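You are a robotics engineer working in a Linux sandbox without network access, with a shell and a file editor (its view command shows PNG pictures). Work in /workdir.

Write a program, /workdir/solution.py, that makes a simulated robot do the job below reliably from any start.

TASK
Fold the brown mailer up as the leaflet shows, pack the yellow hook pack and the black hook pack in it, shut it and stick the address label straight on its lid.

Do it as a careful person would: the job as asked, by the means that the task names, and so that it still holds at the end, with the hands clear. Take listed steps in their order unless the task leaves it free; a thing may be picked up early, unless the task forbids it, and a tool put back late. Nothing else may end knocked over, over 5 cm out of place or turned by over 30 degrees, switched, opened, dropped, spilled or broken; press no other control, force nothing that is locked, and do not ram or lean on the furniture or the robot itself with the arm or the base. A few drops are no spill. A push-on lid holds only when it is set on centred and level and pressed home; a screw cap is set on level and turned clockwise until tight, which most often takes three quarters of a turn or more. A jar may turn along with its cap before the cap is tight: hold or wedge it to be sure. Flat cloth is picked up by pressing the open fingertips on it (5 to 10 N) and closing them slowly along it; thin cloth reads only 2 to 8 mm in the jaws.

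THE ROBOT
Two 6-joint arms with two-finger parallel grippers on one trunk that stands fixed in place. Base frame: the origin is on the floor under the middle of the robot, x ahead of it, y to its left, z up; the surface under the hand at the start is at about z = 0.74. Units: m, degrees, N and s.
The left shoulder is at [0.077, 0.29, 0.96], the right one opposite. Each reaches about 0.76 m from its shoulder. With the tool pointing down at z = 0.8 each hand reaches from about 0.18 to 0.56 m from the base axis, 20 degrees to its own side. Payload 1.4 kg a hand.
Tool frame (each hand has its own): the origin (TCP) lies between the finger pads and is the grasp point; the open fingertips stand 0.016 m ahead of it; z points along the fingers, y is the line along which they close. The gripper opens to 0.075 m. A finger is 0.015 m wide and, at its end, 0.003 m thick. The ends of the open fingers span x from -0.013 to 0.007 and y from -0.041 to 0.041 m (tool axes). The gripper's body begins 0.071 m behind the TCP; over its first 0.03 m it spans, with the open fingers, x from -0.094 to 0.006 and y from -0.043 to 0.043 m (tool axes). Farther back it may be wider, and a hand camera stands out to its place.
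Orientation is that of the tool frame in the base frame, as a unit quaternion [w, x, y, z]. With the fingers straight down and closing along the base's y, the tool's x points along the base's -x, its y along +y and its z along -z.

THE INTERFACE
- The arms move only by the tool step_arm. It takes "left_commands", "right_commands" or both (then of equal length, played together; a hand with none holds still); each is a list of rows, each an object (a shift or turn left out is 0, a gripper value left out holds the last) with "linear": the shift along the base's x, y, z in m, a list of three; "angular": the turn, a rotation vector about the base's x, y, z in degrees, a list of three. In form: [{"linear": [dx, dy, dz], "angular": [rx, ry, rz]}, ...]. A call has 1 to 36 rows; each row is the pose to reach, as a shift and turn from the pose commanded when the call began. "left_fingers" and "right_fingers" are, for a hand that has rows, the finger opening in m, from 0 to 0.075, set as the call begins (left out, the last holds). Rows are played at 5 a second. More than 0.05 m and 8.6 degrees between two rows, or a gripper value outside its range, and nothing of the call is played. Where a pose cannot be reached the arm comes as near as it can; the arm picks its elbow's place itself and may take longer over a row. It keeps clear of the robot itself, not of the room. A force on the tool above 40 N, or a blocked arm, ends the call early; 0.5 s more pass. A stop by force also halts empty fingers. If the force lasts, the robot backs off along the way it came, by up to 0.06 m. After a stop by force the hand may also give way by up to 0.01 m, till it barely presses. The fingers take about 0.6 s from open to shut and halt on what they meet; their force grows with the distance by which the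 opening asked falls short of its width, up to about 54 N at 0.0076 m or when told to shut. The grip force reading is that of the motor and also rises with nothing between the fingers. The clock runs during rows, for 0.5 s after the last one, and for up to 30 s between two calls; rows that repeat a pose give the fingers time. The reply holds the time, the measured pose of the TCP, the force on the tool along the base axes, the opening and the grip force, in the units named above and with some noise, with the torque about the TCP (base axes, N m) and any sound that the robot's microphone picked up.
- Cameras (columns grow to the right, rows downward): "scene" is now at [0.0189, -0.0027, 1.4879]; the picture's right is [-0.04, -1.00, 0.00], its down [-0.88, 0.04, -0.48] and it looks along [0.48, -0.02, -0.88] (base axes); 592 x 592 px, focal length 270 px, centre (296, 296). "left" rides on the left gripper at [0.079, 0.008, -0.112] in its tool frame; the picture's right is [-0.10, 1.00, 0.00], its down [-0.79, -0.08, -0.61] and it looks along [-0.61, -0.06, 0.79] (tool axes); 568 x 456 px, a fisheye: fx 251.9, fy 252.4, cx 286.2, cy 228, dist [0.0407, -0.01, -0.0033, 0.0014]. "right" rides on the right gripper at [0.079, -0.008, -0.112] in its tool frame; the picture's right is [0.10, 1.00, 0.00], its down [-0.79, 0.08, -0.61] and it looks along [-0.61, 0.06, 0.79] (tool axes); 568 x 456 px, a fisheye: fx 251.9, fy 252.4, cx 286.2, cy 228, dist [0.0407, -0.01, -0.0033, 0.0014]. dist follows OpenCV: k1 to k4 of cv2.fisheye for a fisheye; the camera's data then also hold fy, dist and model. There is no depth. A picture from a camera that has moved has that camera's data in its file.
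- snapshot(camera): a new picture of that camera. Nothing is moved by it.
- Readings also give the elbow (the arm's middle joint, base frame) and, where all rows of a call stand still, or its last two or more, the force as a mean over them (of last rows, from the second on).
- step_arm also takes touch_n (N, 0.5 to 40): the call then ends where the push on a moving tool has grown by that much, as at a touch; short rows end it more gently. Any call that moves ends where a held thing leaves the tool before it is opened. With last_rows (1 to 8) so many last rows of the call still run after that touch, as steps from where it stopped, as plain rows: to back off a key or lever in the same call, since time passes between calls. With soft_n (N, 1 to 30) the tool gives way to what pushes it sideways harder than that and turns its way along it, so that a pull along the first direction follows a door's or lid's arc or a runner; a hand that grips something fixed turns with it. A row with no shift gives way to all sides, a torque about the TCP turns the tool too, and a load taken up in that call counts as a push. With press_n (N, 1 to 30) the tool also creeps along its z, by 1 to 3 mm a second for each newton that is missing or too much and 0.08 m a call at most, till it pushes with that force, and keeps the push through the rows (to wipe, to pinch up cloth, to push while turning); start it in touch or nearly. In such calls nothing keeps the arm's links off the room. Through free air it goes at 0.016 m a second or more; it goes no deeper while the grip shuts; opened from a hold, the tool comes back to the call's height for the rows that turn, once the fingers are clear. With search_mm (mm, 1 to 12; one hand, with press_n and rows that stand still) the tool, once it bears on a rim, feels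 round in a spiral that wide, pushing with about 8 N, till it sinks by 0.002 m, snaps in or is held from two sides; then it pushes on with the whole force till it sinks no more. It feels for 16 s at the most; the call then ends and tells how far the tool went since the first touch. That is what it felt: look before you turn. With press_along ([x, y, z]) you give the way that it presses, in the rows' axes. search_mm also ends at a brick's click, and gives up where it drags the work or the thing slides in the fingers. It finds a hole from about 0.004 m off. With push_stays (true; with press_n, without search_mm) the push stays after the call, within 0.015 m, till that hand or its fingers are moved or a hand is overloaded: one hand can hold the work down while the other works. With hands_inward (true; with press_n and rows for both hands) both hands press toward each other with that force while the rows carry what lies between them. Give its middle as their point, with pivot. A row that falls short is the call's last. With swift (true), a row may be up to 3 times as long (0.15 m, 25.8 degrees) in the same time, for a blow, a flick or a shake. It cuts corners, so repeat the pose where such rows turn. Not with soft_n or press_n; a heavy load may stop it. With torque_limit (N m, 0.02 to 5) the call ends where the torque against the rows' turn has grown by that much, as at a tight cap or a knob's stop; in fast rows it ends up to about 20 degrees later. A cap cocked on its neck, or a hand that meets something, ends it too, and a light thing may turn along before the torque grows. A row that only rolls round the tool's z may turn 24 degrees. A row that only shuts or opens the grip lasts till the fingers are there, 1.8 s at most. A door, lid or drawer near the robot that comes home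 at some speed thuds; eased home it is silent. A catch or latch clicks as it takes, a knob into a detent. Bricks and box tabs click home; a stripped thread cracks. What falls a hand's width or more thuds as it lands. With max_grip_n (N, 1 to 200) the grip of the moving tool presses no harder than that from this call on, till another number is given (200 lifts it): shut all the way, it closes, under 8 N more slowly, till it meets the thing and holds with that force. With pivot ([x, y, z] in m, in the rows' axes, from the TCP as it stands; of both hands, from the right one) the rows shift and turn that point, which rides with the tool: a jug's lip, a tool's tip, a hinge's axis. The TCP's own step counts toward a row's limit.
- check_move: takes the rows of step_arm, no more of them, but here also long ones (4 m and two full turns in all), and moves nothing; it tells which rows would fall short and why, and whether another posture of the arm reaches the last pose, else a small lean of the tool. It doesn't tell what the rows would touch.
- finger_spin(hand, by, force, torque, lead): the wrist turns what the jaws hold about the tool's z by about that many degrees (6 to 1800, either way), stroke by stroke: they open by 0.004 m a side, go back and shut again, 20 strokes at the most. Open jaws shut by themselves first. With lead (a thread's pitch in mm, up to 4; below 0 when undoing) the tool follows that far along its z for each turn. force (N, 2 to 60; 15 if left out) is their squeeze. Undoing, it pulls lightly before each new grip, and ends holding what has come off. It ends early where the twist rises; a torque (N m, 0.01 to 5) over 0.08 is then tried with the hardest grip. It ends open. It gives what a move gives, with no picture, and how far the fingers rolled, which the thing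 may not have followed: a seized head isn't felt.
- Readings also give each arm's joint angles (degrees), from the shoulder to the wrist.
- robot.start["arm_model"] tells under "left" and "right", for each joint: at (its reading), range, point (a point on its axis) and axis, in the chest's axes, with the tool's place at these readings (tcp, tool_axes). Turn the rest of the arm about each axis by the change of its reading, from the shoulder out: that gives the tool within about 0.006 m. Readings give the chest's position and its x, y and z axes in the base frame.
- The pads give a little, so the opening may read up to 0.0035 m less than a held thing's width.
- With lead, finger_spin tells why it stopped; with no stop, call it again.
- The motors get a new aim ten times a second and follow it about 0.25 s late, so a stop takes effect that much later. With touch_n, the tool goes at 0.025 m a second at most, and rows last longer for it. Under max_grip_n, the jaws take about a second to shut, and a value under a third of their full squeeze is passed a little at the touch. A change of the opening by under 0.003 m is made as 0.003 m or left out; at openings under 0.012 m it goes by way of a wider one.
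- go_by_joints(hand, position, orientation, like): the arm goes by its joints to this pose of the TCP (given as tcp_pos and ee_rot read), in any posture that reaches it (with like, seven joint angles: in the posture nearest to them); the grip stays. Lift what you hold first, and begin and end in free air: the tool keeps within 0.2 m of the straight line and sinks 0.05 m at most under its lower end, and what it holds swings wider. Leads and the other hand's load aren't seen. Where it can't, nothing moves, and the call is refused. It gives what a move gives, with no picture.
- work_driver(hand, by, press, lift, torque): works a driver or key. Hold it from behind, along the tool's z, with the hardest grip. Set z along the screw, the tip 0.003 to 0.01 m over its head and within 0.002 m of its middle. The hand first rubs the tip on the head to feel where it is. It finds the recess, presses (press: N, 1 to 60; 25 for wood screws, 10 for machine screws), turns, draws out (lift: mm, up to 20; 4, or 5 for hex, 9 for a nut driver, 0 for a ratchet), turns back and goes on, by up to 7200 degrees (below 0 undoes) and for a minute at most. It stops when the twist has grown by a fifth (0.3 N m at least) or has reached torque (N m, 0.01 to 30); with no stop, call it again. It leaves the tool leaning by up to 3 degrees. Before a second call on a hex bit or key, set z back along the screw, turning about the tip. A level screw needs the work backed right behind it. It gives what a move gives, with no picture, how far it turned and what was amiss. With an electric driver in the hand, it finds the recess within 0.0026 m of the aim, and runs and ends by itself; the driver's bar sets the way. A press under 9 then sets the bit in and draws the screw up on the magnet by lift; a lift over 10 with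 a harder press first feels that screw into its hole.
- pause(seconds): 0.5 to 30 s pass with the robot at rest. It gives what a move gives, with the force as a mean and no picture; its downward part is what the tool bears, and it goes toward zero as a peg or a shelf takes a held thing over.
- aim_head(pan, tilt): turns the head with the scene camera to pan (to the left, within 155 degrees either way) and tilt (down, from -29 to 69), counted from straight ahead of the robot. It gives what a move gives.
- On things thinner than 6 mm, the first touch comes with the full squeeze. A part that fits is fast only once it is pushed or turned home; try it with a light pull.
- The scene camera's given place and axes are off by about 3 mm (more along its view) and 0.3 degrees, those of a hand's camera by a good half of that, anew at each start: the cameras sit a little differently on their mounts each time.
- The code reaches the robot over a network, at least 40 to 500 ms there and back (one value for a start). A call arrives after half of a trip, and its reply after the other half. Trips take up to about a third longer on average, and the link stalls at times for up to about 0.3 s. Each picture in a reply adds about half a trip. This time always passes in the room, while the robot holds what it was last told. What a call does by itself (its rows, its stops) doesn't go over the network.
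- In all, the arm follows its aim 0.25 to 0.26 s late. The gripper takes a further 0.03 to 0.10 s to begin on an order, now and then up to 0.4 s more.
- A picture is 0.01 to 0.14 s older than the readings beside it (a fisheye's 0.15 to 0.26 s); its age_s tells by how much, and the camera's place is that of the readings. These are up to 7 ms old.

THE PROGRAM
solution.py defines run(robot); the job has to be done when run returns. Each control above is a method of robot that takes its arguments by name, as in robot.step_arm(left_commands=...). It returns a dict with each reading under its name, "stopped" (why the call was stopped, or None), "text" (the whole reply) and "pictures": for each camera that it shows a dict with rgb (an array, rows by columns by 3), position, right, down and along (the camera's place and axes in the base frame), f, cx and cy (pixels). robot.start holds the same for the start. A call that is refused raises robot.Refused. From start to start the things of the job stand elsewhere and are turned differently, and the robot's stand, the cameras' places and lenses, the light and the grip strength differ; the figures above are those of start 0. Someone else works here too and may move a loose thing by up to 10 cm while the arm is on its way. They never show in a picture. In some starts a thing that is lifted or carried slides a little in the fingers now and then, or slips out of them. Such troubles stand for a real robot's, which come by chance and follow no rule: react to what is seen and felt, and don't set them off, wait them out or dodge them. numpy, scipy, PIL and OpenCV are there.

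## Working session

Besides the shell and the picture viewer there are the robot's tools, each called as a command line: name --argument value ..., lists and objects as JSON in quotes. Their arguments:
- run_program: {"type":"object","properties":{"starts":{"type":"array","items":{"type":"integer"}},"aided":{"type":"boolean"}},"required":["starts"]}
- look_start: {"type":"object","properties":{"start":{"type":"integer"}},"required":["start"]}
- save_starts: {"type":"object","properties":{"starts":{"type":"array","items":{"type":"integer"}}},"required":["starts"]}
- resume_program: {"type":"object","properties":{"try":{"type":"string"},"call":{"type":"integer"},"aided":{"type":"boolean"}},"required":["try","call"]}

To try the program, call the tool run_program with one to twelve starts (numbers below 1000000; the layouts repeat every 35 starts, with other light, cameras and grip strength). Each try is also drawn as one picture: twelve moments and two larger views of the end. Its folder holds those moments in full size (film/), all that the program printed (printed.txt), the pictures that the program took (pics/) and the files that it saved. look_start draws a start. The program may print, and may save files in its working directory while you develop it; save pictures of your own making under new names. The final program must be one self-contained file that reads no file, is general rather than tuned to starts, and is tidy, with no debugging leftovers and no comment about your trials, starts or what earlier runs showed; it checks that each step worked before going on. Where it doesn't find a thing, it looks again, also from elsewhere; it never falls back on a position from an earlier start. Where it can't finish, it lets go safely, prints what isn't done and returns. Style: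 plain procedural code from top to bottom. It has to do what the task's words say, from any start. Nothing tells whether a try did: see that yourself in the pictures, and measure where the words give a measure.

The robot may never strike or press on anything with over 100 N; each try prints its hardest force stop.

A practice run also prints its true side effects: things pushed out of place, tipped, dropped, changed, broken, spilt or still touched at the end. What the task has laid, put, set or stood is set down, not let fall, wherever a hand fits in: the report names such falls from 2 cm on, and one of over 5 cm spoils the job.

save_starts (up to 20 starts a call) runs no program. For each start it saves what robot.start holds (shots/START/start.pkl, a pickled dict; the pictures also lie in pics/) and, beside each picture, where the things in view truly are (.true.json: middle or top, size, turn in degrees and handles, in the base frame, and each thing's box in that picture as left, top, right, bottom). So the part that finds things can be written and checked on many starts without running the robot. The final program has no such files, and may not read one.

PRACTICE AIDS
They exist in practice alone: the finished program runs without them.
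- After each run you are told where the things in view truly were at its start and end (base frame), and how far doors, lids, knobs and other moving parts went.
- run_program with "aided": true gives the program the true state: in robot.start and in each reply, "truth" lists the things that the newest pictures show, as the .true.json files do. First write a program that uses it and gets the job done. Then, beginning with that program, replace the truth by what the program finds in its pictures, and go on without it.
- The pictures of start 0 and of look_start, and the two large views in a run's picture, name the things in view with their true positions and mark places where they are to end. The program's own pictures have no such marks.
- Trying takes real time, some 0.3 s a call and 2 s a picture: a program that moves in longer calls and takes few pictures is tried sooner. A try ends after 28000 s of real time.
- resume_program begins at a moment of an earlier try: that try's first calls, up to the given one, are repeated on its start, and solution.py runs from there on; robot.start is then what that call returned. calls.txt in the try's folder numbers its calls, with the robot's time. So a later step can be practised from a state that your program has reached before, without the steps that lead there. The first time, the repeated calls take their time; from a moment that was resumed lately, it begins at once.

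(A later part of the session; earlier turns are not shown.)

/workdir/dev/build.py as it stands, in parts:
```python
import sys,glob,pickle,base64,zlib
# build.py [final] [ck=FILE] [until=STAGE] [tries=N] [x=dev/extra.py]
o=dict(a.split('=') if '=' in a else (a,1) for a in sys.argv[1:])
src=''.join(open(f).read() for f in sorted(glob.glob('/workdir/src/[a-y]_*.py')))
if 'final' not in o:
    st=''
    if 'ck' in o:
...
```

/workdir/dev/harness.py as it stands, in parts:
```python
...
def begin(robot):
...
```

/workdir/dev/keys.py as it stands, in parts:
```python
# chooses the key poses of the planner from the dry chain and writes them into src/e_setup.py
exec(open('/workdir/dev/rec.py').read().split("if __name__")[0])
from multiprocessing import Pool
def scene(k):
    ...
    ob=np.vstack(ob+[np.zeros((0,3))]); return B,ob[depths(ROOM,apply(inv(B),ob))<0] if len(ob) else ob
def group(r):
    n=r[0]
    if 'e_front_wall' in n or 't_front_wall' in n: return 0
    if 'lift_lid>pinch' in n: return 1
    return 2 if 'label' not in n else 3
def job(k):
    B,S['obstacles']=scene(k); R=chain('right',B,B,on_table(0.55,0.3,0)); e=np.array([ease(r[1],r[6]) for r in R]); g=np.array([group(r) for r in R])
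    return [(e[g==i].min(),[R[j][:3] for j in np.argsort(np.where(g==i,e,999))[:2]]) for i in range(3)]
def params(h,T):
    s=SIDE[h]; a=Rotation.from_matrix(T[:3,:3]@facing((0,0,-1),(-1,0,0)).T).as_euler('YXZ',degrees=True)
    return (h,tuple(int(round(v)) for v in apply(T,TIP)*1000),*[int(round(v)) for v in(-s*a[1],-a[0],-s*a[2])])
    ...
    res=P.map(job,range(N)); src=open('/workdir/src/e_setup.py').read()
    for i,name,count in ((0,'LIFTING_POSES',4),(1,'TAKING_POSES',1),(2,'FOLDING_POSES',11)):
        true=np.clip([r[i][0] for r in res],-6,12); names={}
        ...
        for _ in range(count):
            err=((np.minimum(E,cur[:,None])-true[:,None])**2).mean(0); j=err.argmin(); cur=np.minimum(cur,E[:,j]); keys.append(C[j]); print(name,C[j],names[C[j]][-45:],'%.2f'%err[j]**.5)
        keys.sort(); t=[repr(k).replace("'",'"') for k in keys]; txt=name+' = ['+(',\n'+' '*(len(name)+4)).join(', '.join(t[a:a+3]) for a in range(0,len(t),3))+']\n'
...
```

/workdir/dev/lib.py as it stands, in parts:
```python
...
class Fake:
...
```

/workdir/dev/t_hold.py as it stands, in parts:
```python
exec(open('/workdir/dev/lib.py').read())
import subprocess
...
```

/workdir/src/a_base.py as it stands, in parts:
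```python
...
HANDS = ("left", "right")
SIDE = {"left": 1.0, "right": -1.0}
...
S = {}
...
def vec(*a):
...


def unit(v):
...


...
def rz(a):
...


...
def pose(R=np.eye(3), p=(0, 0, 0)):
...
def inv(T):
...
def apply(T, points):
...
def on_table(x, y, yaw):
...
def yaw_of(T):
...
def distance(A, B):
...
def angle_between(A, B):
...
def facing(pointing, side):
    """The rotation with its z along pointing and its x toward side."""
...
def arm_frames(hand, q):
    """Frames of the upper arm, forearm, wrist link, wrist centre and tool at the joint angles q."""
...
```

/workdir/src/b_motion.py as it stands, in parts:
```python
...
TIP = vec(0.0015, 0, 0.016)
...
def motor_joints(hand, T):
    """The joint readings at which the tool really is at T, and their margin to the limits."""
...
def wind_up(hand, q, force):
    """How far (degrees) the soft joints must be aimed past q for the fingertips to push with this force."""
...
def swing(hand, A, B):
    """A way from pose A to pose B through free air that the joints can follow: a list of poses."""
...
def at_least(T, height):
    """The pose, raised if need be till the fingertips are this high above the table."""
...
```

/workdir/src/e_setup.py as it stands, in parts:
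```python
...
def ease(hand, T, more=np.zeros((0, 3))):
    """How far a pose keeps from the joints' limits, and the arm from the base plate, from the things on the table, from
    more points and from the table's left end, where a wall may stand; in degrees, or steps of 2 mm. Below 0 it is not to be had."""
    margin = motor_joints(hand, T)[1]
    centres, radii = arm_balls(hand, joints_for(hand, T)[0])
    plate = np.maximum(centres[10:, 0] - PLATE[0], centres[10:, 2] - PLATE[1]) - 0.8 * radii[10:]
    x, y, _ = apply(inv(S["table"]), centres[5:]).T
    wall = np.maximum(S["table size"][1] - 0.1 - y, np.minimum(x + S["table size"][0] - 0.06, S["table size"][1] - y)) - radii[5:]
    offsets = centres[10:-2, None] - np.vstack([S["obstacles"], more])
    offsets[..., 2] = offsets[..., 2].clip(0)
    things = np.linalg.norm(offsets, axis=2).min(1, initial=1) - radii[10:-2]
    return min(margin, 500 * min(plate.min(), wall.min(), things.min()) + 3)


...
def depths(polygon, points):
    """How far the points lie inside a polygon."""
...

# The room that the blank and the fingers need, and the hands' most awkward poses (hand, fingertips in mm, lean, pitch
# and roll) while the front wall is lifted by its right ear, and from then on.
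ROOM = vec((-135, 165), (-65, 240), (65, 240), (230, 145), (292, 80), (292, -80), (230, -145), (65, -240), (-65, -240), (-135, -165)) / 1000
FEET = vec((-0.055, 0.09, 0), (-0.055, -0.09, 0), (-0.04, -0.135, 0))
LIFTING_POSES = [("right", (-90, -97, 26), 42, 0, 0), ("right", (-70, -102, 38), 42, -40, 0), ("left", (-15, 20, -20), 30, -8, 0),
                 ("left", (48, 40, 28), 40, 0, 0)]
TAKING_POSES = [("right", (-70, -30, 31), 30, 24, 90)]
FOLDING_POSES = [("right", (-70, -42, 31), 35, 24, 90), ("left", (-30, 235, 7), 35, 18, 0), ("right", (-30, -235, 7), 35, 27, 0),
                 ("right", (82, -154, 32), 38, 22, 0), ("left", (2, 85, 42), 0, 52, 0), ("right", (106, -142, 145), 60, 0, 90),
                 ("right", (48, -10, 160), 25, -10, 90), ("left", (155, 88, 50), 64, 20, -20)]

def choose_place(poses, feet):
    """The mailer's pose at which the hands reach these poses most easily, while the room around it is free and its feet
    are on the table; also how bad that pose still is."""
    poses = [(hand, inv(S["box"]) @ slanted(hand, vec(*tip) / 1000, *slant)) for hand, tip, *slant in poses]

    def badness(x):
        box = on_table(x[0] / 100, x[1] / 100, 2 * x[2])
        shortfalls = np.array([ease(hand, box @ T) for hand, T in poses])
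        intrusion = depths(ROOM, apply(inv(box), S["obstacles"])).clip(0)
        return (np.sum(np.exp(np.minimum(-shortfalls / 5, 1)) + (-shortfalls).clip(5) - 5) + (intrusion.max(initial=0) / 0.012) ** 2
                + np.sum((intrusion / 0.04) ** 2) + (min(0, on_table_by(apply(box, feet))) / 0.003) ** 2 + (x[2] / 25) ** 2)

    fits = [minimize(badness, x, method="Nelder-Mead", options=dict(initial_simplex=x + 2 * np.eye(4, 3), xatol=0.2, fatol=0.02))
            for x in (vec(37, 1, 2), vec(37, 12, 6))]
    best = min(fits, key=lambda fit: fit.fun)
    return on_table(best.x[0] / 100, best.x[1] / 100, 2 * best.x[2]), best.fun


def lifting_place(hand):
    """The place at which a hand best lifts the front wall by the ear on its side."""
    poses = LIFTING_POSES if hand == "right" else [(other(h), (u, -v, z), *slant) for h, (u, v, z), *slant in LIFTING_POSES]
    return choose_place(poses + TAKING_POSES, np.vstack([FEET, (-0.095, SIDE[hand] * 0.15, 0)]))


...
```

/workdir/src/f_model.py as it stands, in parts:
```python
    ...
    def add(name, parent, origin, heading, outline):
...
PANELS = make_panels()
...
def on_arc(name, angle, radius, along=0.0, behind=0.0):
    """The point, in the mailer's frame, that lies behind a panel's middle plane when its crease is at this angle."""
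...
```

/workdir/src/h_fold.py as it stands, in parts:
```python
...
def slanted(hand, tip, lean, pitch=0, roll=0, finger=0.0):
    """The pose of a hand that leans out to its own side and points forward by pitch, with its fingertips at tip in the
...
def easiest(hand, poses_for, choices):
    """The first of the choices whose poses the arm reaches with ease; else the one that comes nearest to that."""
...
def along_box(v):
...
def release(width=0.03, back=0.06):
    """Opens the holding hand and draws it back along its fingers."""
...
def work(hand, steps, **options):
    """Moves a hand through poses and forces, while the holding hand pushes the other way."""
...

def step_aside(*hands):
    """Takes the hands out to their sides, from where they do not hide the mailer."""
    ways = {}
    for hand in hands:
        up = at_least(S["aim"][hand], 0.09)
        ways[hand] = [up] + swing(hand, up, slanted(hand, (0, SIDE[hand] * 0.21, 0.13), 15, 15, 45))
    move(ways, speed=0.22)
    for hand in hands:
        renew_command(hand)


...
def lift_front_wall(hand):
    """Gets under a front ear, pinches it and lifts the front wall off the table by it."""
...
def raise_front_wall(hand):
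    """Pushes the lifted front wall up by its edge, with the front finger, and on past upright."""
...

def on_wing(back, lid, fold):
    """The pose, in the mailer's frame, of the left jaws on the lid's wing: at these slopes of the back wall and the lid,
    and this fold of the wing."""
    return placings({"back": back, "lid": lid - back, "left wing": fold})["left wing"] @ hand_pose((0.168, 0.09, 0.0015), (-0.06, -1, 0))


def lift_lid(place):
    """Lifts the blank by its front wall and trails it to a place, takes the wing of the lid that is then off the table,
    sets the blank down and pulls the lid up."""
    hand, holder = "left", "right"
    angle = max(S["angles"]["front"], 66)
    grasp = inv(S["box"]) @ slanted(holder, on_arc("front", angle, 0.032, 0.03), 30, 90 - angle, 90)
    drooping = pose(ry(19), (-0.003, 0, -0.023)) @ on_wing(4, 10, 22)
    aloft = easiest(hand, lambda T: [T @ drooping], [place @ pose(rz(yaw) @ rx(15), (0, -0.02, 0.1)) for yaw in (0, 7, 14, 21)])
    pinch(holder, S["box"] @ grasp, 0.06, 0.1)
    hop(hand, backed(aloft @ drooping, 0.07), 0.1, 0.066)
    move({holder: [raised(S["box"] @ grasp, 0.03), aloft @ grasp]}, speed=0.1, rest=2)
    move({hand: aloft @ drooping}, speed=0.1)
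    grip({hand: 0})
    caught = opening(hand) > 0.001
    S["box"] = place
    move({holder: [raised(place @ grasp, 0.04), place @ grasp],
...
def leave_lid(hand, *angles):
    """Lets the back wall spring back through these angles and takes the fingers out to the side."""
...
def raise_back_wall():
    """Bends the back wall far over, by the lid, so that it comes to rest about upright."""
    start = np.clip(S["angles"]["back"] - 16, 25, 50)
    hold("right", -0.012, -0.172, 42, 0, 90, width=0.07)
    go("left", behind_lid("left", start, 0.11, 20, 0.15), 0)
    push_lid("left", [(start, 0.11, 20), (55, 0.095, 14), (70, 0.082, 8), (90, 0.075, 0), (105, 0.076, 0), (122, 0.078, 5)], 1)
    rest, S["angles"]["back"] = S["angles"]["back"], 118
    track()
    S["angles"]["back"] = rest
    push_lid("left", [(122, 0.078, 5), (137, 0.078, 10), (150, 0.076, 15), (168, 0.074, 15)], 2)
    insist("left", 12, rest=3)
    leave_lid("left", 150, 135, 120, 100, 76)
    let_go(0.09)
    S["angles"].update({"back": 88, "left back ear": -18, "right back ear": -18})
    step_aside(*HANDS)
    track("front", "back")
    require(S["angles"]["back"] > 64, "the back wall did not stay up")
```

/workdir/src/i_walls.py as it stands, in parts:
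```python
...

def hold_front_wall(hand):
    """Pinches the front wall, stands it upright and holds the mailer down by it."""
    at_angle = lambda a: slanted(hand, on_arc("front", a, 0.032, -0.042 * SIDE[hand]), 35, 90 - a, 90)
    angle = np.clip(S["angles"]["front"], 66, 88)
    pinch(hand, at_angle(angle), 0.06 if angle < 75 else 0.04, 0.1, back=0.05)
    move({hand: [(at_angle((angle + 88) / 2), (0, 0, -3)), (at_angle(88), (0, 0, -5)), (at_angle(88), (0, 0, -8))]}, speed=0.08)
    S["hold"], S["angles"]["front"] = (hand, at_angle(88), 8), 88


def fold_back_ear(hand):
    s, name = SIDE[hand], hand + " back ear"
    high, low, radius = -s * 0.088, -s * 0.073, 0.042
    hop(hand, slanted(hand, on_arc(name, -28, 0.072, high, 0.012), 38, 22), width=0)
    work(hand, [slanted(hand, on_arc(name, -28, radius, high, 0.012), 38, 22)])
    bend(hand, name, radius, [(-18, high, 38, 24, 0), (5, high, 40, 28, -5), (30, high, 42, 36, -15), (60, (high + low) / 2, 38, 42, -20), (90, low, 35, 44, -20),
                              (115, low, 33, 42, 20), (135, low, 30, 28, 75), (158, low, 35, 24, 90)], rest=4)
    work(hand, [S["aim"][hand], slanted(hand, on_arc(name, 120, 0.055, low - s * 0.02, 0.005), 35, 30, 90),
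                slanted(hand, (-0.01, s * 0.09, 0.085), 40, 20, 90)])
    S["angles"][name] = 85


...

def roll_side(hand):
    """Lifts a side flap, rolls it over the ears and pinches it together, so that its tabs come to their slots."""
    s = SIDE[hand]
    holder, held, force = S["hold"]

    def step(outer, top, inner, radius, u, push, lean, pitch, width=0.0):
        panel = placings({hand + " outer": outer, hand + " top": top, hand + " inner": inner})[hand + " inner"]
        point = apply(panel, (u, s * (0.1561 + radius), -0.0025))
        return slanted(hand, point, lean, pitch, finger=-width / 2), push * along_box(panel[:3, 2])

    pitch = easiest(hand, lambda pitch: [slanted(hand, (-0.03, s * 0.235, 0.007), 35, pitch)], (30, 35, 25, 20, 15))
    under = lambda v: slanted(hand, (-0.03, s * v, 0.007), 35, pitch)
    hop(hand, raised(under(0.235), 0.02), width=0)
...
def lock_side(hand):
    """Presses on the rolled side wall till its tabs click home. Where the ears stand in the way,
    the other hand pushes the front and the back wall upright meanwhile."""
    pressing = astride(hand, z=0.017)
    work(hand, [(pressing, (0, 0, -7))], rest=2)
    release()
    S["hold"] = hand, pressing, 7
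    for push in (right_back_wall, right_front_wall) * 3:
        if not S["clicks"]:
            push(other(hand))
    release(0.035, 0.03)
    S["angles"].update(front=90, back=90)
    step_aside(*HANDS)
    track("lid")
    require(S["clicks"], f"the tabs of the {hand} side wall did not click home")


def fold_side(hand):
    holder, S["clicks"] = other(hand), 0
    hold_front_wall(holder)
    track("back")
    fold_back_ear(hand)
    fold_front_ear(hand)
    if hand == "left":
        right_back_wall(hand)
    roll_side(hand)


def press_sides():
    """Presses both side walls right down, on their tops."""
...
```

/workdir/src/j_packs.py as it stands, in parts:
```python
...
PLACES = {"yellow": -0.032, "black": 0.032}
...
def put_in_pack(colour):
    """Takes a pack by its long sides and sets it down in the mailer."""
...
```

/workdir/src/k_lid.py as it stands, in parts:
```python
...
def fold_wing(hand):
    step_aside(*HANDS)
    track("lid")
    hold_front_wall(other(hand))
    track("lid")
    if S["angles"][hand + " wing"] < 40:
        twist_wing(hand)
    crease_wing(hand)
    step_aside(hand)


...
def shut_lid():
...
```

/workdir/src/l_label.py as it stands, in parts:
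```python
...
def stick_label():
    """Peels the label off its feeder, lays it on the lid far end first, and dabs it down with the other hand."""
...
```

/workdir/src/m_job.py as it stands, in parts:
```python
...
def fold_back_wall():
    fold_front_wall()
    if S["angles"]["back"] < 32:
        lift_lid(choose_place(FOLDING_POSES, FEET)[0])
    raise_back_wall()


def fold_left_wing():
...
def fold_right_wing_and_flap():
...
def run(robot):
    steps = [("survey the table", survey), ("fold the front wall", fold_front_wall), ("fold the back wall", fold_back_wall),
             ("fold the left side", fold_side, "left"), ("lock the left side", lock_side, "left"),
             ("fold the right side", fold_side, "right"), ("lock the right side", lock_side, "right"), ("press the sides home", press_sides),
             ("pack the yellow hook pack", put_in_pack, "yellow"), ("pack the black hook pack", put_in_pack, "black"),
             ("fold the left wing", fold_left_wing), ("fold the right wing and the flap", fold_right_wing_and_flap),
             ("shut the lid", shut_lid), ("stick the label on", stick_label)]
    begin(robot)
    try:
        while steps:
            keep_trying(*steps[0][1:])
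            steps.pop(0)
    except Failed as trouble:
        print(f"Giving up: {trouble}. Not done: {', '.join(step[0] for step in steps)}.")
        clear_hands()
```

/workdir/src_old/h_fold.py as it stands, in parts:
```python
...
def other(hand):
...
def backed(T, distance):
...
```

```bash
cd /workdir && python3 - <<'E'
import re
def sub(f,a,b):
    s=open(f).read(); assert a in s,(f,a); open(f,'w').write(s.replace(a,b))
sub('src/h_fold.py','leave_lid("left", 150, 135, 120, 100, 76)','leave_lid("left", 132, 118, 100, 76)')
sub('src/h_fold.py','''def step_aside(*hands):
    """Takes the hands out to their sides, from where they do not hide the mailer."""
    ways = {}
    for hand in hands:
        up = at_least(S["aim"][hand], 0.09)
        ways[hand] = [up] + swing(hand, up, slanted(hand, (0, SIDE[hand] * 0.21, 0.13), 15, 15, 45))
    move(ways, speed=0.22)
''','''def way_aside(hand):
    """The way to a pose out at a hand's own side, from where it does not hide the mailer."""
    up = at_least(S["aim"][hand], 0.09)
    aside = [slanted(hand, (u, SIDE[hand] * v, 0.13), 15, 15, 45) for u, v in ((0, 0.21), (0.04, 0.24), (-0.05, 0.18))]
    return [up] + swing(hand, up, easiest(hand, lambda T: [T], aside))


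def step_aside(*hands):
    move({hand: way_aside(hand) for hand in hands}, speed=0.22)
''')
s=open('src/i_walls.py').read()
a=s.index('def hold_front_wall'); b=s.index('def fold_back_ear')
s=s[:a]+'''def hold_front_wall(hand, place):
    """Pinches the front wall, stands it upright, slides the mailer to a place by it and holds it down there."""
    at_angle = lambda a: slanted(hand, on_arc("front", a, 0.032, -0.042 * SIDE[hand]), 35, 90 - a, 90)
    angle = np.clip(S["angles"]["front"], 66, 88)
    pinch(hand, at_angle(angle), 0.06 if angle < 75 else 0.04, 0.1, back=0.05)
    move({hand: [(at_angle((angle + 88) / 2), (0, 0, -3)), (at_angle(88), (0, 0, -3))]}, speed=0.08)
    S["box"], S["angles"]["front"] = place, 88
    move({hand: [(at_angle(88), (0, 0, -1.5))], other(hand): way_aside(other(hand))[-1]}, speed=0.08)
    move({hand: [(at_angle(88), (0, 0, -8))]})
    S["hold"] = hand, at_angle(88), 8


'''+s[b:]
s=s.replace('''            push(other(hand))
    release(0.035, 0.03)
    S["angles"].update(front=90, back=90)
    step_aside(*HANDS)
''','''            push(other(hand))
            step_aside(other(hand))
    release(0.035, 0.03)
    S["angles"].update(front=90, back=90)
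    step_aside(*HANDS)
''')
s=s.replace('''    release()
    S["hold"] = hand, pressing, 7
''','''    release()
    step_aside(other(hand))
    S["hold"] = hand, pressing, 7
''')
s=s.replace('''    holder, S["clicks"] = other(hand), 0
    hold_front_wall(holder)
''','''    S["clicks"] = 0
    hold_front_wall(other(hand), choose_place(SIDE_POSES if hand == "left" else mirrored(SIDE_POSES) + PACKING_POSES)[0])
''')
s=s.replace('''    roll_side(hand)


def press''','''    roll_side(hand)
    lock_side(hand)


def press''')
open('src/i_walls.py','w').write(s)
sub('src/k_lid.py','hold_front_wall(other(hand))','hold_front_wall(other(hand), choose_place(CLOSING_POSES)[0])')
sub('src/m_job.py','lift_lid(choose_place(FOLDING_POSES, FEET)[0])','lift_lid(choose_place(RAISING_POSES, 0.28)[0])')
sub('src/m_job.py','''             ("fold the left side", fold_side, "left"), ("lock the left side", lock_side, "left"),
             ("fold the right side", fold_side, "right"), ("lock the right side", lock_side, "right"), ("press the sides home", press_sides),''','''             ("fold the left side", fold_side, "left"), ("fold the right side", fold_side, "right"), ("press the sides home", press_sides),''')
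s=open('src/e_setup.py').read()
a=s.index('# The room that'); b=s.index('ROOM =')
s=s[:a]+'''# The room that the blank and the fingers need, and the points of the floor that have to stay on the table. Then, for each
# stage of the job, the hands' most awkward poses: hand, fingertips in mm, lean, pitch and roll.
'''+s[b:]
s=re.sub(r'FOLDING_POSES = \[[^\]]*\]\n','RAISING_POSES = []\nSIDE_POSES = []\nPACKING_POSES = []\nCLOSING_POSES = []\n',s)
s=s.replace('''def choose_place(poses, feet):
    """The mailer's pose at which the hands reach these poses most easily, while the room around it is free and its feet
    are on the table; also how bad that pose still is."""
''','''def mirrored(poses):
    return [(other(hand), (u, -v, z), *slant) for hand, (u, v, z), *slant in poses]


def choose_place(poses, depth=0.15, feet=FEET):
    """The mailer's pose at which the hands reach these poses most easily, while the room around it, up to this depth behind
    its middle, is free and its feet are on the table; also how bad that pose still is."""
    room = np.minimum(ROOM, (depth, 1))
''').replace('depths(ROOM, apply(inv(box)','depths(room, apply(inv(box)')
s=s.replace('''    poses = LIFTING_POSES if hand == "right" else [(other(h), (u, -v, z), *slant) for h, (u, v, z), *slant in LIFTING_POSES]
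    return choose_place(poses + TAKING_POSES, np.vstack(''','''    poses = LIFTING_POSES if hand == "right" else mirrored(LIFTING_POSES)
    return choose_place(poses + TAKING_POSES, 0.3, np.vstack(''')
open('src/e_setup.py','w').write(s)
E
cat > dev/rec.py <<'E'
# dry chain on an ideal robot: records all aimed poses (also wound up) by stage
exec(open('/workdir/dev/lib.py').read())
import traceback
REC=[]; G={'now':0,'next':None}
def play(commands,**o):
    for h,p in commands.items(): S['command'][h]=p[-1]
def move(paths,speed=0,fingers=None,rest=0,**o):
    names=[f.name for f in traceback.extract_stack()]; names=names[names.index('chain')+1:]; names=['']*(len(names)<2)+names
    for h,path in paths.items():
        steps=[s if isinstance(s,tuple) else (s,np.zeros(3)) for s in (path if isinstance(path,list) else [path])]
        free=names[-2] in('go','hop','step_aside','park')
        for T,f in (steps[-1:] if free else steps):
            if names[-2] not in('park','step_aside') and 'seek' not in names and T[2,3]<1.1:
                REC.append(('>'.join(names),h,inv(S['box'])@T,G['now'],T))
                if np.linalg.norm(f)>2.5:
                    q=motor_joints(h,T)[0]; U=arm_frames(h,q+wind_up(h,q,np.array(f,float)))[4]; REC.append(('>'.join(names)+'*',h,inv(S['box'])@U,G['now'],U))
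        S['aim'][h],S['push'][h]=steps[-1][0],np.array(steps[-1][1],float)
_pinch=pinch
def pinch(*a,**k):
    _pinch(*a,**k)
    if G['next'] is not None: G.update(now=G['next'],next=None)
def insist(hand,limit,rest): work(hand,[(S['aim'][hand],limit*along_box(unit((-6,2,-8))))])
def tool(h): return S['aim'][h]
def opening(h): return 0
def settle(*a,**k): pass
def require(c,t): pass
def track(*a,**k): return 1
def look(c): return None
def fit_pack(p,r): return r,1
def fit_label(p,r,h): return r,1
def fit_solids(p,v,c,r,s,sp): return 0*sp,1
def seek(what,f,h): return pose(rz(-5),(0.5,-0.3,0.815)) if what=='label' else on_table(0.5,0.3,0)
_choose=choose_place
def chain(B,table):
    global choose_place
    choose_place=lambda *a:(B,0)
    S['angles']={n:0. for n in PANELS}; S['box']=B; S['table']=table; S['table size']=vec(.33,.55); REC.clear(); S.pop('hold',None)
    G.update(now=0); lift_front_wall('right'); raise_front_wall('right')
    G.update(now=1,next=2); lift_lid(B); raise_back_wall()
    G.update(next=3); fold_side('left'); G.update(next=9); fold_side('right')
    G.update(now=4); press_sides()
    for c in PLACES:
        n=len(REC); put_in_pack(c); REC[n:]=[r for r in REC[n:] if r[2][1,3]<0.15]
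    G.update(now=5); fold_left_wing(); fold_right_wing_and_flap(); shut_lid()
    n=len(REC); stick_label(); REC[n:]=[r for r in REC[n:] if r[2][1,3]>-0.19]
    out=[];seen=set()
    for r in REC:
        k=(r[1],r[3],tuple(np.round(r[2][:3].ravel(),3)))
        if k not in seen and not (r[0].endswith('hold_front_wall>move') and abs(r[2][1,3])>0.15): seen.add(k); out.append(r)
    choose_place=_choose
    return out
S.clear(); begin(Fake(0))
E
python3 - <<'E'
s=open('/workdir/dev/keys.py').read()
a=s.index('def group'); b=s.index('def params')
s=s[:a]+'''def job(k):
    B,S['obstacles']=scene(k); R=chain(B,on_table(0.55,0.3,0)); e=np.array([ease(r[1],r[4]) for r in R]); g=np.array([r[3] for r in R])
    return [(e[g==i].min(),[R[j][:3] for j in np.argsort(np.where(g==i,e,999))[:2]]) for i in range(6)]
'''+s[b:]
s=s.replace(".split(\"if __name__\")[0]","").replace("((0,'LIFTING_POSES',4),(1,'TAKING_POSES',1),(2,'FOLDING_POSES',11))","((0,'LIFTING_POSES',4),(1,'TAKING_POSES',1),(2,'RAISING_POSES',6),(3,'SIDE_POSES',6),(4,'PACKING_POSES',3),(5,'CLOSING_POSES',6))")
s=s.replace("print(name,C[j],names[C[j]][-45:],'%.2f'%err[j]**.5)","print(name[:4],*C[j],names[C[j]].replace('>move','').replace('>work','')[-32:],'%.1f'%err[j]**.5,'%.1f'%np.percentile(true,90))")
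open('/workdir/dev/keys.py','w').write(s)
E
cd /workdir; time python3 dev/keys.py
```

```text
LIFT right (-70, -102, 38) 42 -40 0 lift_front_wall 5.2 12.0
LIFT right (-90, -97, 26) 42 0 0 lift_front_wall 0.7 12.0
LIFT left (-32, 88, -65) 19 -5 -2 lift_front_wall>hold* 0.5 12.0
LIFT left (48, 40, 93) 40 0 0 raise_front_wall>let_go 0.2 12.0
TAKI right (-70, -30, 31) 30 24 90 lift_lid>pinch>pinch 0.3 12.0
RAIS left (27, 83, 110) 75 76 5 lift_lid* 9.4 6.2
RAIS left (148, 157, 107) 54 -2 -11 lift_lid>hop 5.2 6.2
RAIS left (-127, 101, -8) 22 -7 45 raise_back_wall>insist* 3.2 6.2
RAIS right (-53, -202, -65) 31 -9 93 raise_back_wall>hold* 2.7 6.2
RAIS right (-12, -172, 3) 42 0 90 raise_back_wall>hold 2.7 6.2
RAIS right (-70, -42, 31) 35 24 90 side>hold_front_wall>pinch>pinch 2.7 6.2
SIDE right (89, -150, 79) 62 0 0 k_side>right_back_wall>leave_lid 6.6 8.4
SIDE left (-75, 122, 44) 50 15 90 fold_side>fold_front_ear>hop 3.8 8.4
SIDE left (89, 150, 79) 62 0 0 d_side>right_back_wall>leave_lid 2.3 8.4
SIDE left (-30, 235, 27) 35 15 0 fold_side>roll_side>hop 1.4 8.4
SIDE left (-4, 100, -15) -2 42 4 fold_side>lock_side* 0.8 8.4
SIDE right (104, -150, 71) 62 10 0 ide>lock_side>right_back_wall>go 0.6 8.4
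PACK left (-30, 31, 103) -7 41 6 put_in_pack 1.3 12.0
PACK left (5, 31, 63) -7 41 6 put_in_pack 0.6 12.0
PACK left (5, -31, 73) 7 41 -6 put_in_pack 0.4 12.0
CLOS right (-54, -20, 84) -30 55 90 stick_label 8.7 8.9
CLOS right (83, -105, 115) 62 0 0 shut_lid>go 5.6 8.9
CLOS right (-54, -20, 84) -5 55 90 stick_label 5.0 8.9
CLOS left (32, -20, 80) 22 0 90 stick_label>hop 4.7 8.9
CLOS right (-54, -20, 84) -15 55 90 stick_label 4.7 8.9
CLOS right (83, 10, 54) 62 0 0 shut_lid 4.6 8.9
real	7m14.158s
user	14m17.799s
sys	0m1.372s
```

```bash
cd /workdir && nproc && sed -n '/^ROOM/,/^def mirrored/p' src/e_setup.py && cat > dev/t_plan.py <<'E'
exec(open('/workdir/dev/rec.py').read())
S['table']=on_table(0.55,0.1,0); S['table size']=vec(.33,.55); S['box']=on_table(.4,0,0); S['obstacles']=np.zeros((0,3))
for name,P,d,gs in (('lift',LIFTING_POSES+TAKING_POSES,.3,(0,1)),('raise',RAISING_POSES,.28,(2,)),('left',SIDE_POSES,.15,(3,)),('right',mirrored(SIDE_POSES)+PACKING_POSES,.15,(4,9)),('close',CLOSING_POSES,.15,(5,))):
    t=time.time(); B,bad=choose_place(P,d); t=time.time()-t
    R=[r for r in chain(B,on_table(0.55,0.1,0)) if r[3] in gs]; e=sorted((round(ease(r[1],r[4]),1),r[1][0],r[0].replace('>move','').replace('>work','')[-28:]) for r in R)
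    print(name,B[:2,3]*1000,'%.0f bad %.1f %.1fs'%(yaw_of(B),bad,t),e[:3])
E
python3 dev/t_plan.py
```

```text
2
ROOM = vec((-135, 165), (-65, 240), (65, 240), (230, 145), (292, 80), (292, -80), (230, -145), (65, -240), (-65, -240), (-135, -165)) / 1000
FEET = vec((-0.055, 0.09, 0), (-0.055, -0.09, 0), (-0.04, -0.135, 0))
LIFTING_POSES = [("left", (-32, 88, -65), 19, -5, -2), ("left", (48, 40, 93), 40, 0, 0), ("right", (-90, -97, 26), 42, 0, 0),
                 ("right", (-70, -102, 38), 42, -40, 0)]
TAKING_POSES = [("right", (-70, -30, 31), 30, 24, 90)]
RAISING_POSES = [("left", (-127, 101, -8), 22, -7, 45), ("left", (27, 83, 110), 75, 76, 5), ("left", (148, 157, 107), 54, -2, -11),
                 ("right", (-70, -42, 31), 35, 24, 90), ("right", (-53, -202, -65), 31, -9, 93), ("right", (-12, -172, 3), 42, 0, 90)]
SIDE_POSES = [("left", (-75, 122, 44), 50, 15, 90), ("left", (-30, 235, 27), 35, 15, 0), ("left", (-4, 100, -15), -2, 42, 4),
              ("left", (89, 150, 79), 62, 0, 0), ("right", (89, -150, 79), 62, 0, 0), ("right", (104, -150, 71), 62, 10, 0)]
PACKING_POSES = [("left", (-30, 31, 103), -7, 41, 6), ("left", (5, -31, 73), 7, 41, -6), ("left", (5, 31, 63), -7, 41, 6)]
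CLOSING_POSES = [("left", (32, -20, 80), 22, 0, 90), ("right", (-54, -20, 84), -30, 55, 90), ("right", (-54, -20, 84), -15, 55, 90),
                 ("right", (-54, -20, 84), -5, 55, 90), ("right", (83, -105, 115), 62, 0, 0), ("right", (83, 10, 54), 62, 0, 0)]


def mirrored(poses):
lift [417.7 125.1] -0 bad 0.0 0.6s [(np.float64(32.6), 'r', 'lift_front_wall'), (np.float64(32.7), 'r', 'lift_lid>pinch>pinch>hop'), (np.float64(34.2), 'r', 'lift_front_wall')]
raise [386.   20.5] 2 bad 0.4 0.4s [(np.float64(8.5), 'l', 'lift_lid'), (np.float64(10.5), 'l', 'lift_lid'), (np.float64(12.3), 'l', 'lift_lid>hop')]
left [429.5  -6.6] -0 bad 0.0 0.8s [(np.float64(25.7), 'l', 'fold_side>roll_side'), (np.float64(25.7), 'r', 'lock_side>right_back_wall>go'), (np.float64(25.9), 'l', 'fold_side>right_back_wall>go')]
right [429.2   7.4] 0 bad 0.0 0.7s [(np.float64(25.7), 'l', 'lock_side>right_back_wall>go'), (np.float64(25.7), 'r', 'fold_side>roll_side'), (np.float64(26.1), 'l', 'de>right_back_wall>leave_lid')]
close [441.7  -0. ] 0 bad 0.0 0.7s [(np.float64(16.5), 'r', 'ap>fold_flap>pinch>pinch>hop'), (np.float64(24.8), 'r', 'stick_label'), (np.float64(25.6), 'r', 'g>twist_wing>pinch>pinch>hop')]
```

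```bash
cd /workdir && cat > dev/t_plan2.py <<'E'
exec(open('/workdir/dev/rec.py').read())
def params(h,T):
    s=SIDE[h]; a=Rotation.from_matrix(T[:3,:3]@facing((0,0,-1),(-1,0,0)).T).as_euler('YXZ',degrees=True)
    return (h,tuple(int(round(v)) for v in apply(T,TIP)*1000),*[int(round(v)) for v in(-s*a[1],-a[0],-s*a[2])])
S['obstacles']=np.zeros((0,3))
for x,y,a in ((.34,0,0),(.37,.02,3),(.42,0,0),(.47,0,0),(.40,.08,5),(.40,-.07,-3),(.39,.05,14),(.39,0,-9)):
    B=on_table(x,y,a); R=chain(B,on_table(0.55,0.1,0)); S['box']=B
    for g,P in ((2,RAISING_POSES),(5,CLOSING_POSES)):
        e=min((round(ease(r[1],r[4]),1),params(r[1],r[2]),r[0].replace('>move','').replace('>work','')[-22:]) for r in R if r[3]==g)
        print(x,y,a,g,'key %.1f'%min(ease(h,slanted(h,vec(*t)/1000,*sl)) for h,t,*sl in P),'true',*e)
E
python3 dev/t_plan2.py
```

```text
0.34 0 0 2 key -5.1 true -1.4 ('left', (-122, 123, -17), 18, -7, 47) aise_back_wall>insist*
0.34 0 0 5 key -1.3 true -3.6 ('right', (-54, -20, 84), -25, 55, 90) stick_label
0.37 0.02 3 2 key 0.8 true -19.2 ('left', (169, 137, 107), 53, -11, 1) lift_lid>hop
0.37 0.02 3 5 key 2.1 true 1.8 ('right', (-54, -20, 84), -5, 55, 90) stick_label
0.42 0 0 2 key -33.9 true -21.7 ('left', (164, 89, 55), 66, 4, 8) lift_lid
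0.42 0 0 5 key 21.7 true 14.3 ('right', (56, -49, 233), 35, 0, 90) d_flap>pinch>pinch>hop
0.47 0 0 2 key -76.3 true -64.0 ('left', (164, 89, 55), 66, 4, 8) lift_lid
0.47 0 0 5 key -0.6 true -0.4 ('right', (83, -105, 115), 62, 0, 0) shut_lid>go
0.4 0.08 5 2 key -12.4 true -12.3 ('left', (148, 157, 107), 54, -2, -11) lift_lid>hop
0.4 0.08 5 5 key 3.0 true 12.3 ('right', (-54, -20, 84), 0, 55, 90) stick_label
0.4 -0.07 -3 2 key -26.7 true -16.4 ('left', (164, 89, 55), 66, 4, 8) lift_lid
0.4 -0.07 -3 5 key 16.2 true 10.6 ('right', (-54, -160, 136), 0, 55, 90) stick_label
0.39 0.05 14 2 key -8.3 true -3.3 ('left', (45, 89, 112), 72, 75, 10) lift_lid
0.39 0.05 14 5 key -13.3 true -13.2 ('right', (83, -105, 115), 62, 0, 0) shut_lid>go
0.39 0 -9 2 key -55.5 true -43.2 ('left', (164, 89, 55), 66, 4, 8) lift_lid
0.39 0 -9 5 key -2.9 true 11.1 ('right', (-54, -20, 84), 0, 55, 90) stick_label
```

```bash
cd /workdir && python3 - <<'E'
import re
def sub(f,a,b):
    s=open(f).read(); assert a in s,(f,a); open(f,'w').write(s.replace(a,b))
s=open('src/e_setup.py').read()
a=s.index('LIFTING_POSES = '); b=s.index('\n\ndef mirrored')
s=s[:a]+'''FRONT_POSES = [("left", (-32, 88, -65), 19, -5, -2), ("left", (48, 40, 93), 40, 0, 0), ("right", (-90, -97, 26), 42, 0, 0),
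               ("right", (-70, -102, 38), 42, -40, 0)]
TAKING_POSES = [("right", (-70, -36, 31), 33, 24, 90)]
LID_POSES = [("left", (27, 83, 110), 75, 76, 5), ("left", (45, 89, 112), 72, 75, 10), ("left", (164, 89, 55), 66, 4, 8)]
BACK_POSES = [("left", (-127, 101, -8), 22, -7, 45), ("left", (155, 150, 51), 62, 20, 0), ("left", (83, 150, 90), 62, 0, 0),
              ("right", (-53, -202, -65), 31, -9, 93), ("right", (-12, -172, 3), 42, 0, 90)]
SIDE_POSES = [("left", (-75, 122, 44), 50, 15, 90), ("left", (-30, 235, 27), 35, 15, 0), ("left", (-4, 100, -15), -2, 42, 4),
              ("left", (89, 150, 79), 62, 0, 0), ("right", (89, -150, 79), 62, 0, 0), ("right", (104, -150, 71), 62, 10, 0)]
PACKING_POSES = [("left", (-30, 31, 103), -7, 41, 6), ("left", (5, -31, 73), 7, 41, -6), ("left", (5, 31, 63), -7, 41, 6)]
CLOSING_POSES = [("left", (32, -20, 80), 22, 0, 90), ("right", (-54, -20, 84), -12, 55, 90), ("right", (56, -49, 233), 35, 0, 90),
                 ("right", (83, -105, 115), 62, 0, 0), ("right", (83, 10, 54), 62, 0, 0)]
'''+s[b:]
s=s.replace('LIFTING_POSES','FRONT_POSES')
s=s.replace("/ 0.003) ** 2 + (x[2] / 25) ** 2)","/ 0.003) ** 2 + (x[2] / 25) ** 2\n                + 0.3 * distance(box, S[\"box\"]))")
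open('src/e_setup.py','w').write(s)
sub('src/h_fold.py','lambda T: [T @ drooping], [place','lambda T: [T @ drooping, backed(T @ drooping, 0.07)],\n                    [place')
# hold_front_wall moves to h_fold
s=open('src/i_walls.py').read(); a=s.index('def hold_front_wall'); b=s.index('def fold_back_ear'); f=s[a:b]; open('src/i_walls.py','w').write(s[:a]+s[b:])
sub('src/h_fold.py','def on_wing(back',f+'''def bring_to(place):
    """Slides the mailer to a place by its front wall, unless it is about there."""
    if distance(S["box"], place) > 0.015 or angle_between(S["box"], place) > 5:
        front = S["angles"]["front"]
        hold_front_wall("right", place)
        release(0.05)
        S["angles"]["front"] = front
        step_aside(*HANDS)
        track("front", "back", "lid")


def on_wing(back''')
sub('src/h_fold.py','''    start = np.clip(S["angles"]["back"] - 16, 25, 50)
''','''    bring_to(choose_place(BACK_POSES + TAKING_POSES, 0.23)[0])
    start = np.clip(S["angles"]["back"] - 16, 25, 50)
''')
sub('src/m_job.py','choose_place(RAISING_POSES, 0.28)','choose_place(LID_POSES + TAKING_POSES, 0.28)')
s=open('dev/rec.py').read()
s=s.replace("lift_lid(B); raise_back_wall()","lift_lid(B); G.update(now=6); raise_back_wall()"); open('dev/rec.py','w').write(s)
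s=open('dev/t_plan.py').read()
s=s.replace("LIFTING_POSES","FRONT_POSES").replace("('raise',RAISING_POSES,.28,(2,))","('lid',LID_POSES+TAKING_POSES,.28,(2,)),('back',BACK_POSES+TAKING_POSES,.23,(6,))").replace("round(ease(r[1],r[4]),1)","round(float(ease(r[1],r[4])))"); open('dev/t_plan.py','w').write(s)
E
python3 dev/t_plan.py && python3 dev/build.py tries=1
```

```text
lift [406.5   5.1] -1 bad 0.0 0.4s [(25, 'r', 'lift_front_wall'), (26, 'r', 'lift_lid>pinch>pinch>hop'), (27, 'r', 'lift_front_wall')]
lid [384.6  55.9] 2 bad 0.2 0.5s [(8, 'l', 'lift_lid'), (10, 'l', 'lift_lid'), (12, 'l', 'lift_lid')]
back [410.2  30. ] 1 bad 0.0 0.7s [(25, 'l', 'raise_back_wall>go'), (26, 'l', 'raise_back_wall>leave_lid'), (27, 'l', 'raise_back_wall>leave_lid')]
left [411.3  28.8] 1 bad 0.0 0.6s [(24, 'l', 'fold_side>fold_front_ear>hop'), (24, 'l', 'fold_side>roll_side'), (24, 'l', 'fold_side>roll_side')]
right [418.7  27.8] 1 bad 0.0 0.7s [(26, 'l', 'de>right_back_wall>leave_lid'), (26, 'l', 'lock_side>right_back_wall>go'), (27, 'l', 'de>right_back_wall>leave_lid')]
close [420.8  27.7] -6 bad 0.0 0.6s [(9, 'l', 'ng>fold_wing>crease_wing>hop'), (14, 'l', 'shut_lid>hop'), (18, 'l', 'g>twist_wing>pinch>pinch>hop')]
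```

```bash
cd /workdir && cat src/g_things.py src/d_blank.py; grep -n "put_in_pack" -A1 runs/094_start7/log.txt | cut -c1-170 | head -20
```

```text
# ---------------------------------------------------------------- the table, the packs and the label
# A pack's frame: origin on the table under its middle, x along it.
# The label's frame: origin in its middle, x along it toward the end that lies on the feeder.

def rectangle(length, width):
    return vec((1, 1), (1, -1), (-1, -1), (-1, 1)) * (length / 2, width / 2)


PACK = np.array([(x, y, z) for x, y in rectangle(0.072, 0.048) for z in (0, 0.018)])
LABEL = np.c_[rectangle(0.085, 0.06), np.zeros(4)]
FEEDER_TOP = 0.075


def find_table(picture):
    """Finds the table top's middle and turn, with x leading away from the robot, and half its depth and width."""
    cell, top = 0.005, S["table colour"]
    xs, ys = np.arange(-0.3, 1.5, cell), np.arange(-0.9, 1.3, cell)
    rgb = plan_view(picture, on_table(0, 0, 0), xs, ys)
    mask = (np.abs(rgb / (rgb.sum(-1, keepdims=True) + 1) - top / top.sum()).max(-1) < 0.025) & (rgb.sum(-1) > 0.62 * top.sum())
    _, parts, stats, _ = cv2.connectedComponentsWithStats(cv2.morphologyEx(mask.astype(np.uint8), cv2.MORPH_OPEN, np.ones((7, 7))))
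    cells = np.argwhere((parts > 0) & (stats[parts, 4] * cell ** 2 > 0.01))
    require(len(cells), "the table is not in sight")
    (i, j), size, yaw = cv2.minAreaRect(cells)
    x, y, yaw = xs[0] + i * cell, ys[0] + j * cell, yaw + 90 * (size[0] > size[1])
    S["table"] = on_table(x, y, yaw + 180 * (rz(yaw)[:2, 0] @ (x, y) < 0))
    S["table size"] = np.sort(size) * cell / 2


def is_dark(rgb):
    table = rgb[is_table(rgb) > 0.9]
    level = np.median(table.sum(-1)) if len(table) > 100 else 280
    return (1 - is_table(rgb)) * ramp(rgb.sum(-1) / level, 0.8, 0.6), level


def white_vote(rgb):
    """1 on white paper, also between the bars of its print, and -1 elsewhere."""
    white = (1 - is_table(rgb)) * ramp(np.abs(warmth(rgb)), 0.09, 0.05) * ramp(rgb.sum(-1) / is_dark(rgb)[1], 1.05, 1.55)
    return 2 * cv2.morphologyEx(white.astype(np.float32), cv2.MORPH_CLOSE, np.ones((5, 5))) - 1


def yellow_vote(rgb):
    return 2 * cv2.morphologyEx(is_yellow(rgb).astype(np.float32), cv2.MORPH_CLOSE, np.ones((7, 7))) - 1


def black_vote(rgb):
    black = (1 - is_table(rgb)) * ramp(warmth(rgb), 0.07, 0.04)
    return 2 * cv2.morphologyEx(black.astype(np.float32), cv2.MORPH_OPEN, np.ones((4, 4))) - 1


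def printed_vote(rgb):
    """As black_vote, but only near white print, of which the robot's dark parts have none."""
    dark, level = is_dark(rgb)
    near = lambda mask: cv2.dilate(mask.astype(np.float32), np.ones((19, 19)))
    vote = black_vote(rgb)
    return np.minimum(vote, 1.3 * near(np.maximum(vote, 0) * ramp(rgb.sum(-1) / level, 0.9, 1.2)) * near(dark) - 0.3)


def fit_pack(picture, rough):
    """A pack's pose near a rough one, and how well it agrees with the picture."""
    vote_of = lambda rgb: 1 - 2 * is_table(rgb)
    solids_of = lambda x: [apply(nudged(rough, x), PACK + np.sign(PACK) * (1, 1, 0) * x[3] / 1000)]
    x, agreement = fit_solids([picture], vote_of, rough[:3, 3], 0.09, solids_of, vec(6, 6, 10, 1))
    return nudged(rough, x), agreement


def find_pack(colour, picture):
    """The pose of a pack that lies free on the table, or None."""
    rough, seen = search_outline(picture, yellow_vote if colour == "yellow" else printed_vote,
                                 rectangle(0.076, 0.052), 0.01, range(0, 180, 10), 0.003)
    pack, agreement = fit_pack(picture, rough)
    return pack if seen > 0.55 and agreement > 0.6 else None


def fit_label(picture, rough, free_height=0.01):
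    """The label's pose near a rough one, and how well it agrees with the picture."""
    placed = lambda x: raised(nudged(rough, x), x[3] / 1000)
    x, agreement = fit_solids([picture], white_vote, rough[:3, 3], 0.09, lambda x: [apply(placed(x), LABEL)], vec(5, 5, 4, free_height))
    return placed(x), agreement


def find_label(picture):
    """The pose of the label on its feeder, or None."""
    rough, seen = search_outline(picture, white_vote, LABEL[:, :2], FEEDER_TOP, range(0, 180, 6), 0.003)
    label, agreement = fit_label(picture, raised(rough, FEEDER_TOP))
    dark = is_dark(plan_view(picture, label, np.linspace(-0.12, 0.12, 81), np.linspace(-0.1, 0.1, 67)))[0]
    if dark[:20, 18:49].mean() > dark[-20:, 18:49].mean():
        label = label @ pose(rz(180))
    return label if seen > 0.55 and agreement > 0.6 else None

# ---------------------------------------------------------------- the flat blank
# The mailer's frame: origin under the middle of its floor, x toward the lid, y to the left, z up.

CARD = 0.003
HALF_OUTLINE = np.array([
    (-117.5, 12), (-117.5, 85), (-116, 85), (-116, 116), (-101, 138), (-63, 138), (-57.5, 138), (-57.5, 149),
    (-52.5, 149), (-49.5, 216), (49.5, 216), (52.5, 149), (57.5, 149), (57.5, 138), (63, 138), (101, 138),
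    (116, 116), (116, 85), (119, 83), (130, 102), (145, 114), (168, 128), (201, 128), (219.5, 78), (227.5, 73),
    (267, 73), (278, 69), (282, 58), (282, 0)]) / 1000
OUTLINE = np.vstack([HALF_OUTLINE, HALF_OUTLINE[::-1] * [1, -1]])


def edge_points(polygon, step=0.004):
    """Points along the long sides of a clockwise polygon, with their outward normals."""
    points, normals = [], []
    for a, b in zip(polygon, np.roll(polygon, -1, 0)):
        length = np.linalg.norm(b - a)
        for t in np.arange(0.004, length - 0.003, step) if length > 0.012 else []:
            points.append([*(a + (b - a) * t / length), CARD])
            normals.append([(a[1] - b[1]) / length, (b[0] - a[0]) / length, 0])
    return np.array(points), np.array(normals)


def find_edges(picture, camera, points, normals, reach):
    """Seeks the step from card to table across each point; gives which were found, where, and the normals."""
    uv = project(picture, points, camera)
    along = project(picture, points + 1e-4 * np.cross(normals, [0, 0, 1]), camera) - uv
    across = np.c_[-along[:, 1], along[:, 0]] / np.linalg.norm(along, axis=1, keepdims=True)
    across *= np.sign(np.sum(across * (project(picture, points + 1e-4 * normals, camera) - uv), 1))[:, None]
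    steps = np.arange(-reach - 6, reach + 6.1, 0.5)
    line = sample(picture["colour"], uv[:, None] + steps[None, :, None] * across[:, None])
    red = redness(line)
    fall = (line[:, 10:-14, 0] - line[:, 14:-10, 0]) * ((red[:, 4:-20] > 0.02) & (red[:, 24:] < -0.05))
    i, k = np.arange(len(uv)), np.clip(fall.argmax(1), 1, fall.shape[1] - 2)
    a, b, c = fall[i, k - 1], fall[i, k], fall[i, k + 1]
    found = (b > 8) & (a > 0) & (c > 0) & (b >= a) & (b >= c)
    t = steps[12 + k] + 0.25 * (a - c) / np.minimum(a - 2 * b + c, -1e-6)
    return found, uv + t[:, None] * across, across


def fit_outline(picture, camera_of, count, reaches, stiffness):
    """Fits count numbers, which give the camera's pose in the mailer's frame, to the blank's outline."""
    points, normals = edge_points(OUTLINE)
    x = np.zeros(count)
    for reach in reaches:
        found, at, across = find_edges(picture, camera_of(x), points, normals, reach)
        if found.sum() < 40:
            return x, 0
        start = x
        fit = least_squares(lambda y: np.r_[
            np.sum((project(picture, points[found], camera_of(y)) - at[found]) * across[found], 1),
            (y - start) * (0.5 if reach > 15 else 0.02), y * stiffness], x, loss="cauchy", f_scale=reach / 4)
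        x = fit.x
    return x, int(np.sum(np.abs(fit.fun[:found.sum()]) < 1))


def find_blank(picture):
    """The pose of the flat blank in a scene picture, or None."""
    rough, _ = search_outline(picture, card_vote, OUTLINE, CARD, range(-180, 180, 3), 0.006)
    x, hits = fit_outline(picture, lambda x: inv(nudged(rough, x)) @ picture["pose"], 3, (6, 4, 3, 2), 0)
    return nudged(rough, x) if hits > 120 else None


def calibrate_head(picture, blank):
    """Corrects the scene camera's pose so that the blank has its true size and shape on the table."""
    x, hits = fit_outline(picture, lambda x: inv(blank) @ picture["pose"] @ small(x), 6, (3, 2, 2),
                          vec(2, 2, 2, 0.2, 0.2, 0.1))
    if hits > 120:
        S["head error"] = S["head error"] @ small(x)


def sight_blank(hand, blank):
    """Measures the tool's true pose from a picture of the blank and adds it to the arm's calibration."""
    picture = look(hand)
    guess = inv(blank) @ picture["pose"]
    camera_of = lambda x: pose(turn(x[:3]) @ guess[:3, :3], guess[:3, 3] + x[3:] / 1000)
    sights = S["sights"][hand]
    x, hits = fit_outline(picture, camera_of, 6, (60, 40, 30, 20, 12, 6, 4, 3)[3 * (len(sights) > 1):], 0)
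    if hits < 70:
        return
    sights.append((picture["joints"], blank @ camera_of(x) @ inv(S["mount"][hand])))
    spread = vec(1, 1.5, 1.5, 5, 4, 3, 0.7, 0.7, 0.7, 12, 8, 4, 0.4, 0.4, 0.7, 2.5, 2.5, 2.5, 0.6, 0.6)
    usual = np.r_[np.zeros(18), 0.6, 0.6]

    def misfit(error):
        out = [(error - usual) / spread]
        for q, seen in sights:
            T = true_pose(hand, q, error)
            out += [rotvec(T[:3, :3] @ seen[:3, :3].T) / 0.35, (T[:3, 3] - seen[:3, 3]) / 0.001]
        return np.concatenate(out)

    S["error"][hand] = least_squares(misfit, S["error"][hand], loss="soft_l1", f_scale=2, max_nfev=8).x
    S["aim"][hand] = tool(hand)

220:===== put_in_pack_yellow t=435 lfe=90 rfe=90 rbe=90 lo=90 lt=83 li=96 ro=90 rt=93 ri=86 lw=13 rw=83
221-200 seek>park L(-48,312,440)d(0,3,-4)F(0,-3,-5)w0.0 R(-75,-327,440)d(0,-1,1)F(1,2,-4)w0.0 |  box-3,-6,-0
222:201 put_in_pack>seek PIC scene
223-202 track>track PIC scene
--
225:203 put_in_pack>go L(7,328,97)d(-4,2,-2)F(-4,1,0)w75.0 |  box-3,-6,-1
226:204 put_in_pack PIC left
227:205 put_in_pack L(3,330,7)d(-6,2,-3)F(-1,-1,4)w74.9 |  box-3,-6,-1
228:206 put_in_pack>grip L(3,330,7)d(-5,2,-3)F(-0,-1,2)w0.0 |  box-3,-6,-1
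229-FAILED Failed('the yellow pack was not caught') F=90 B=89 Lid=-1 lfe=90 lo=90 lt=83 li=96 ri=86 lw=13
```

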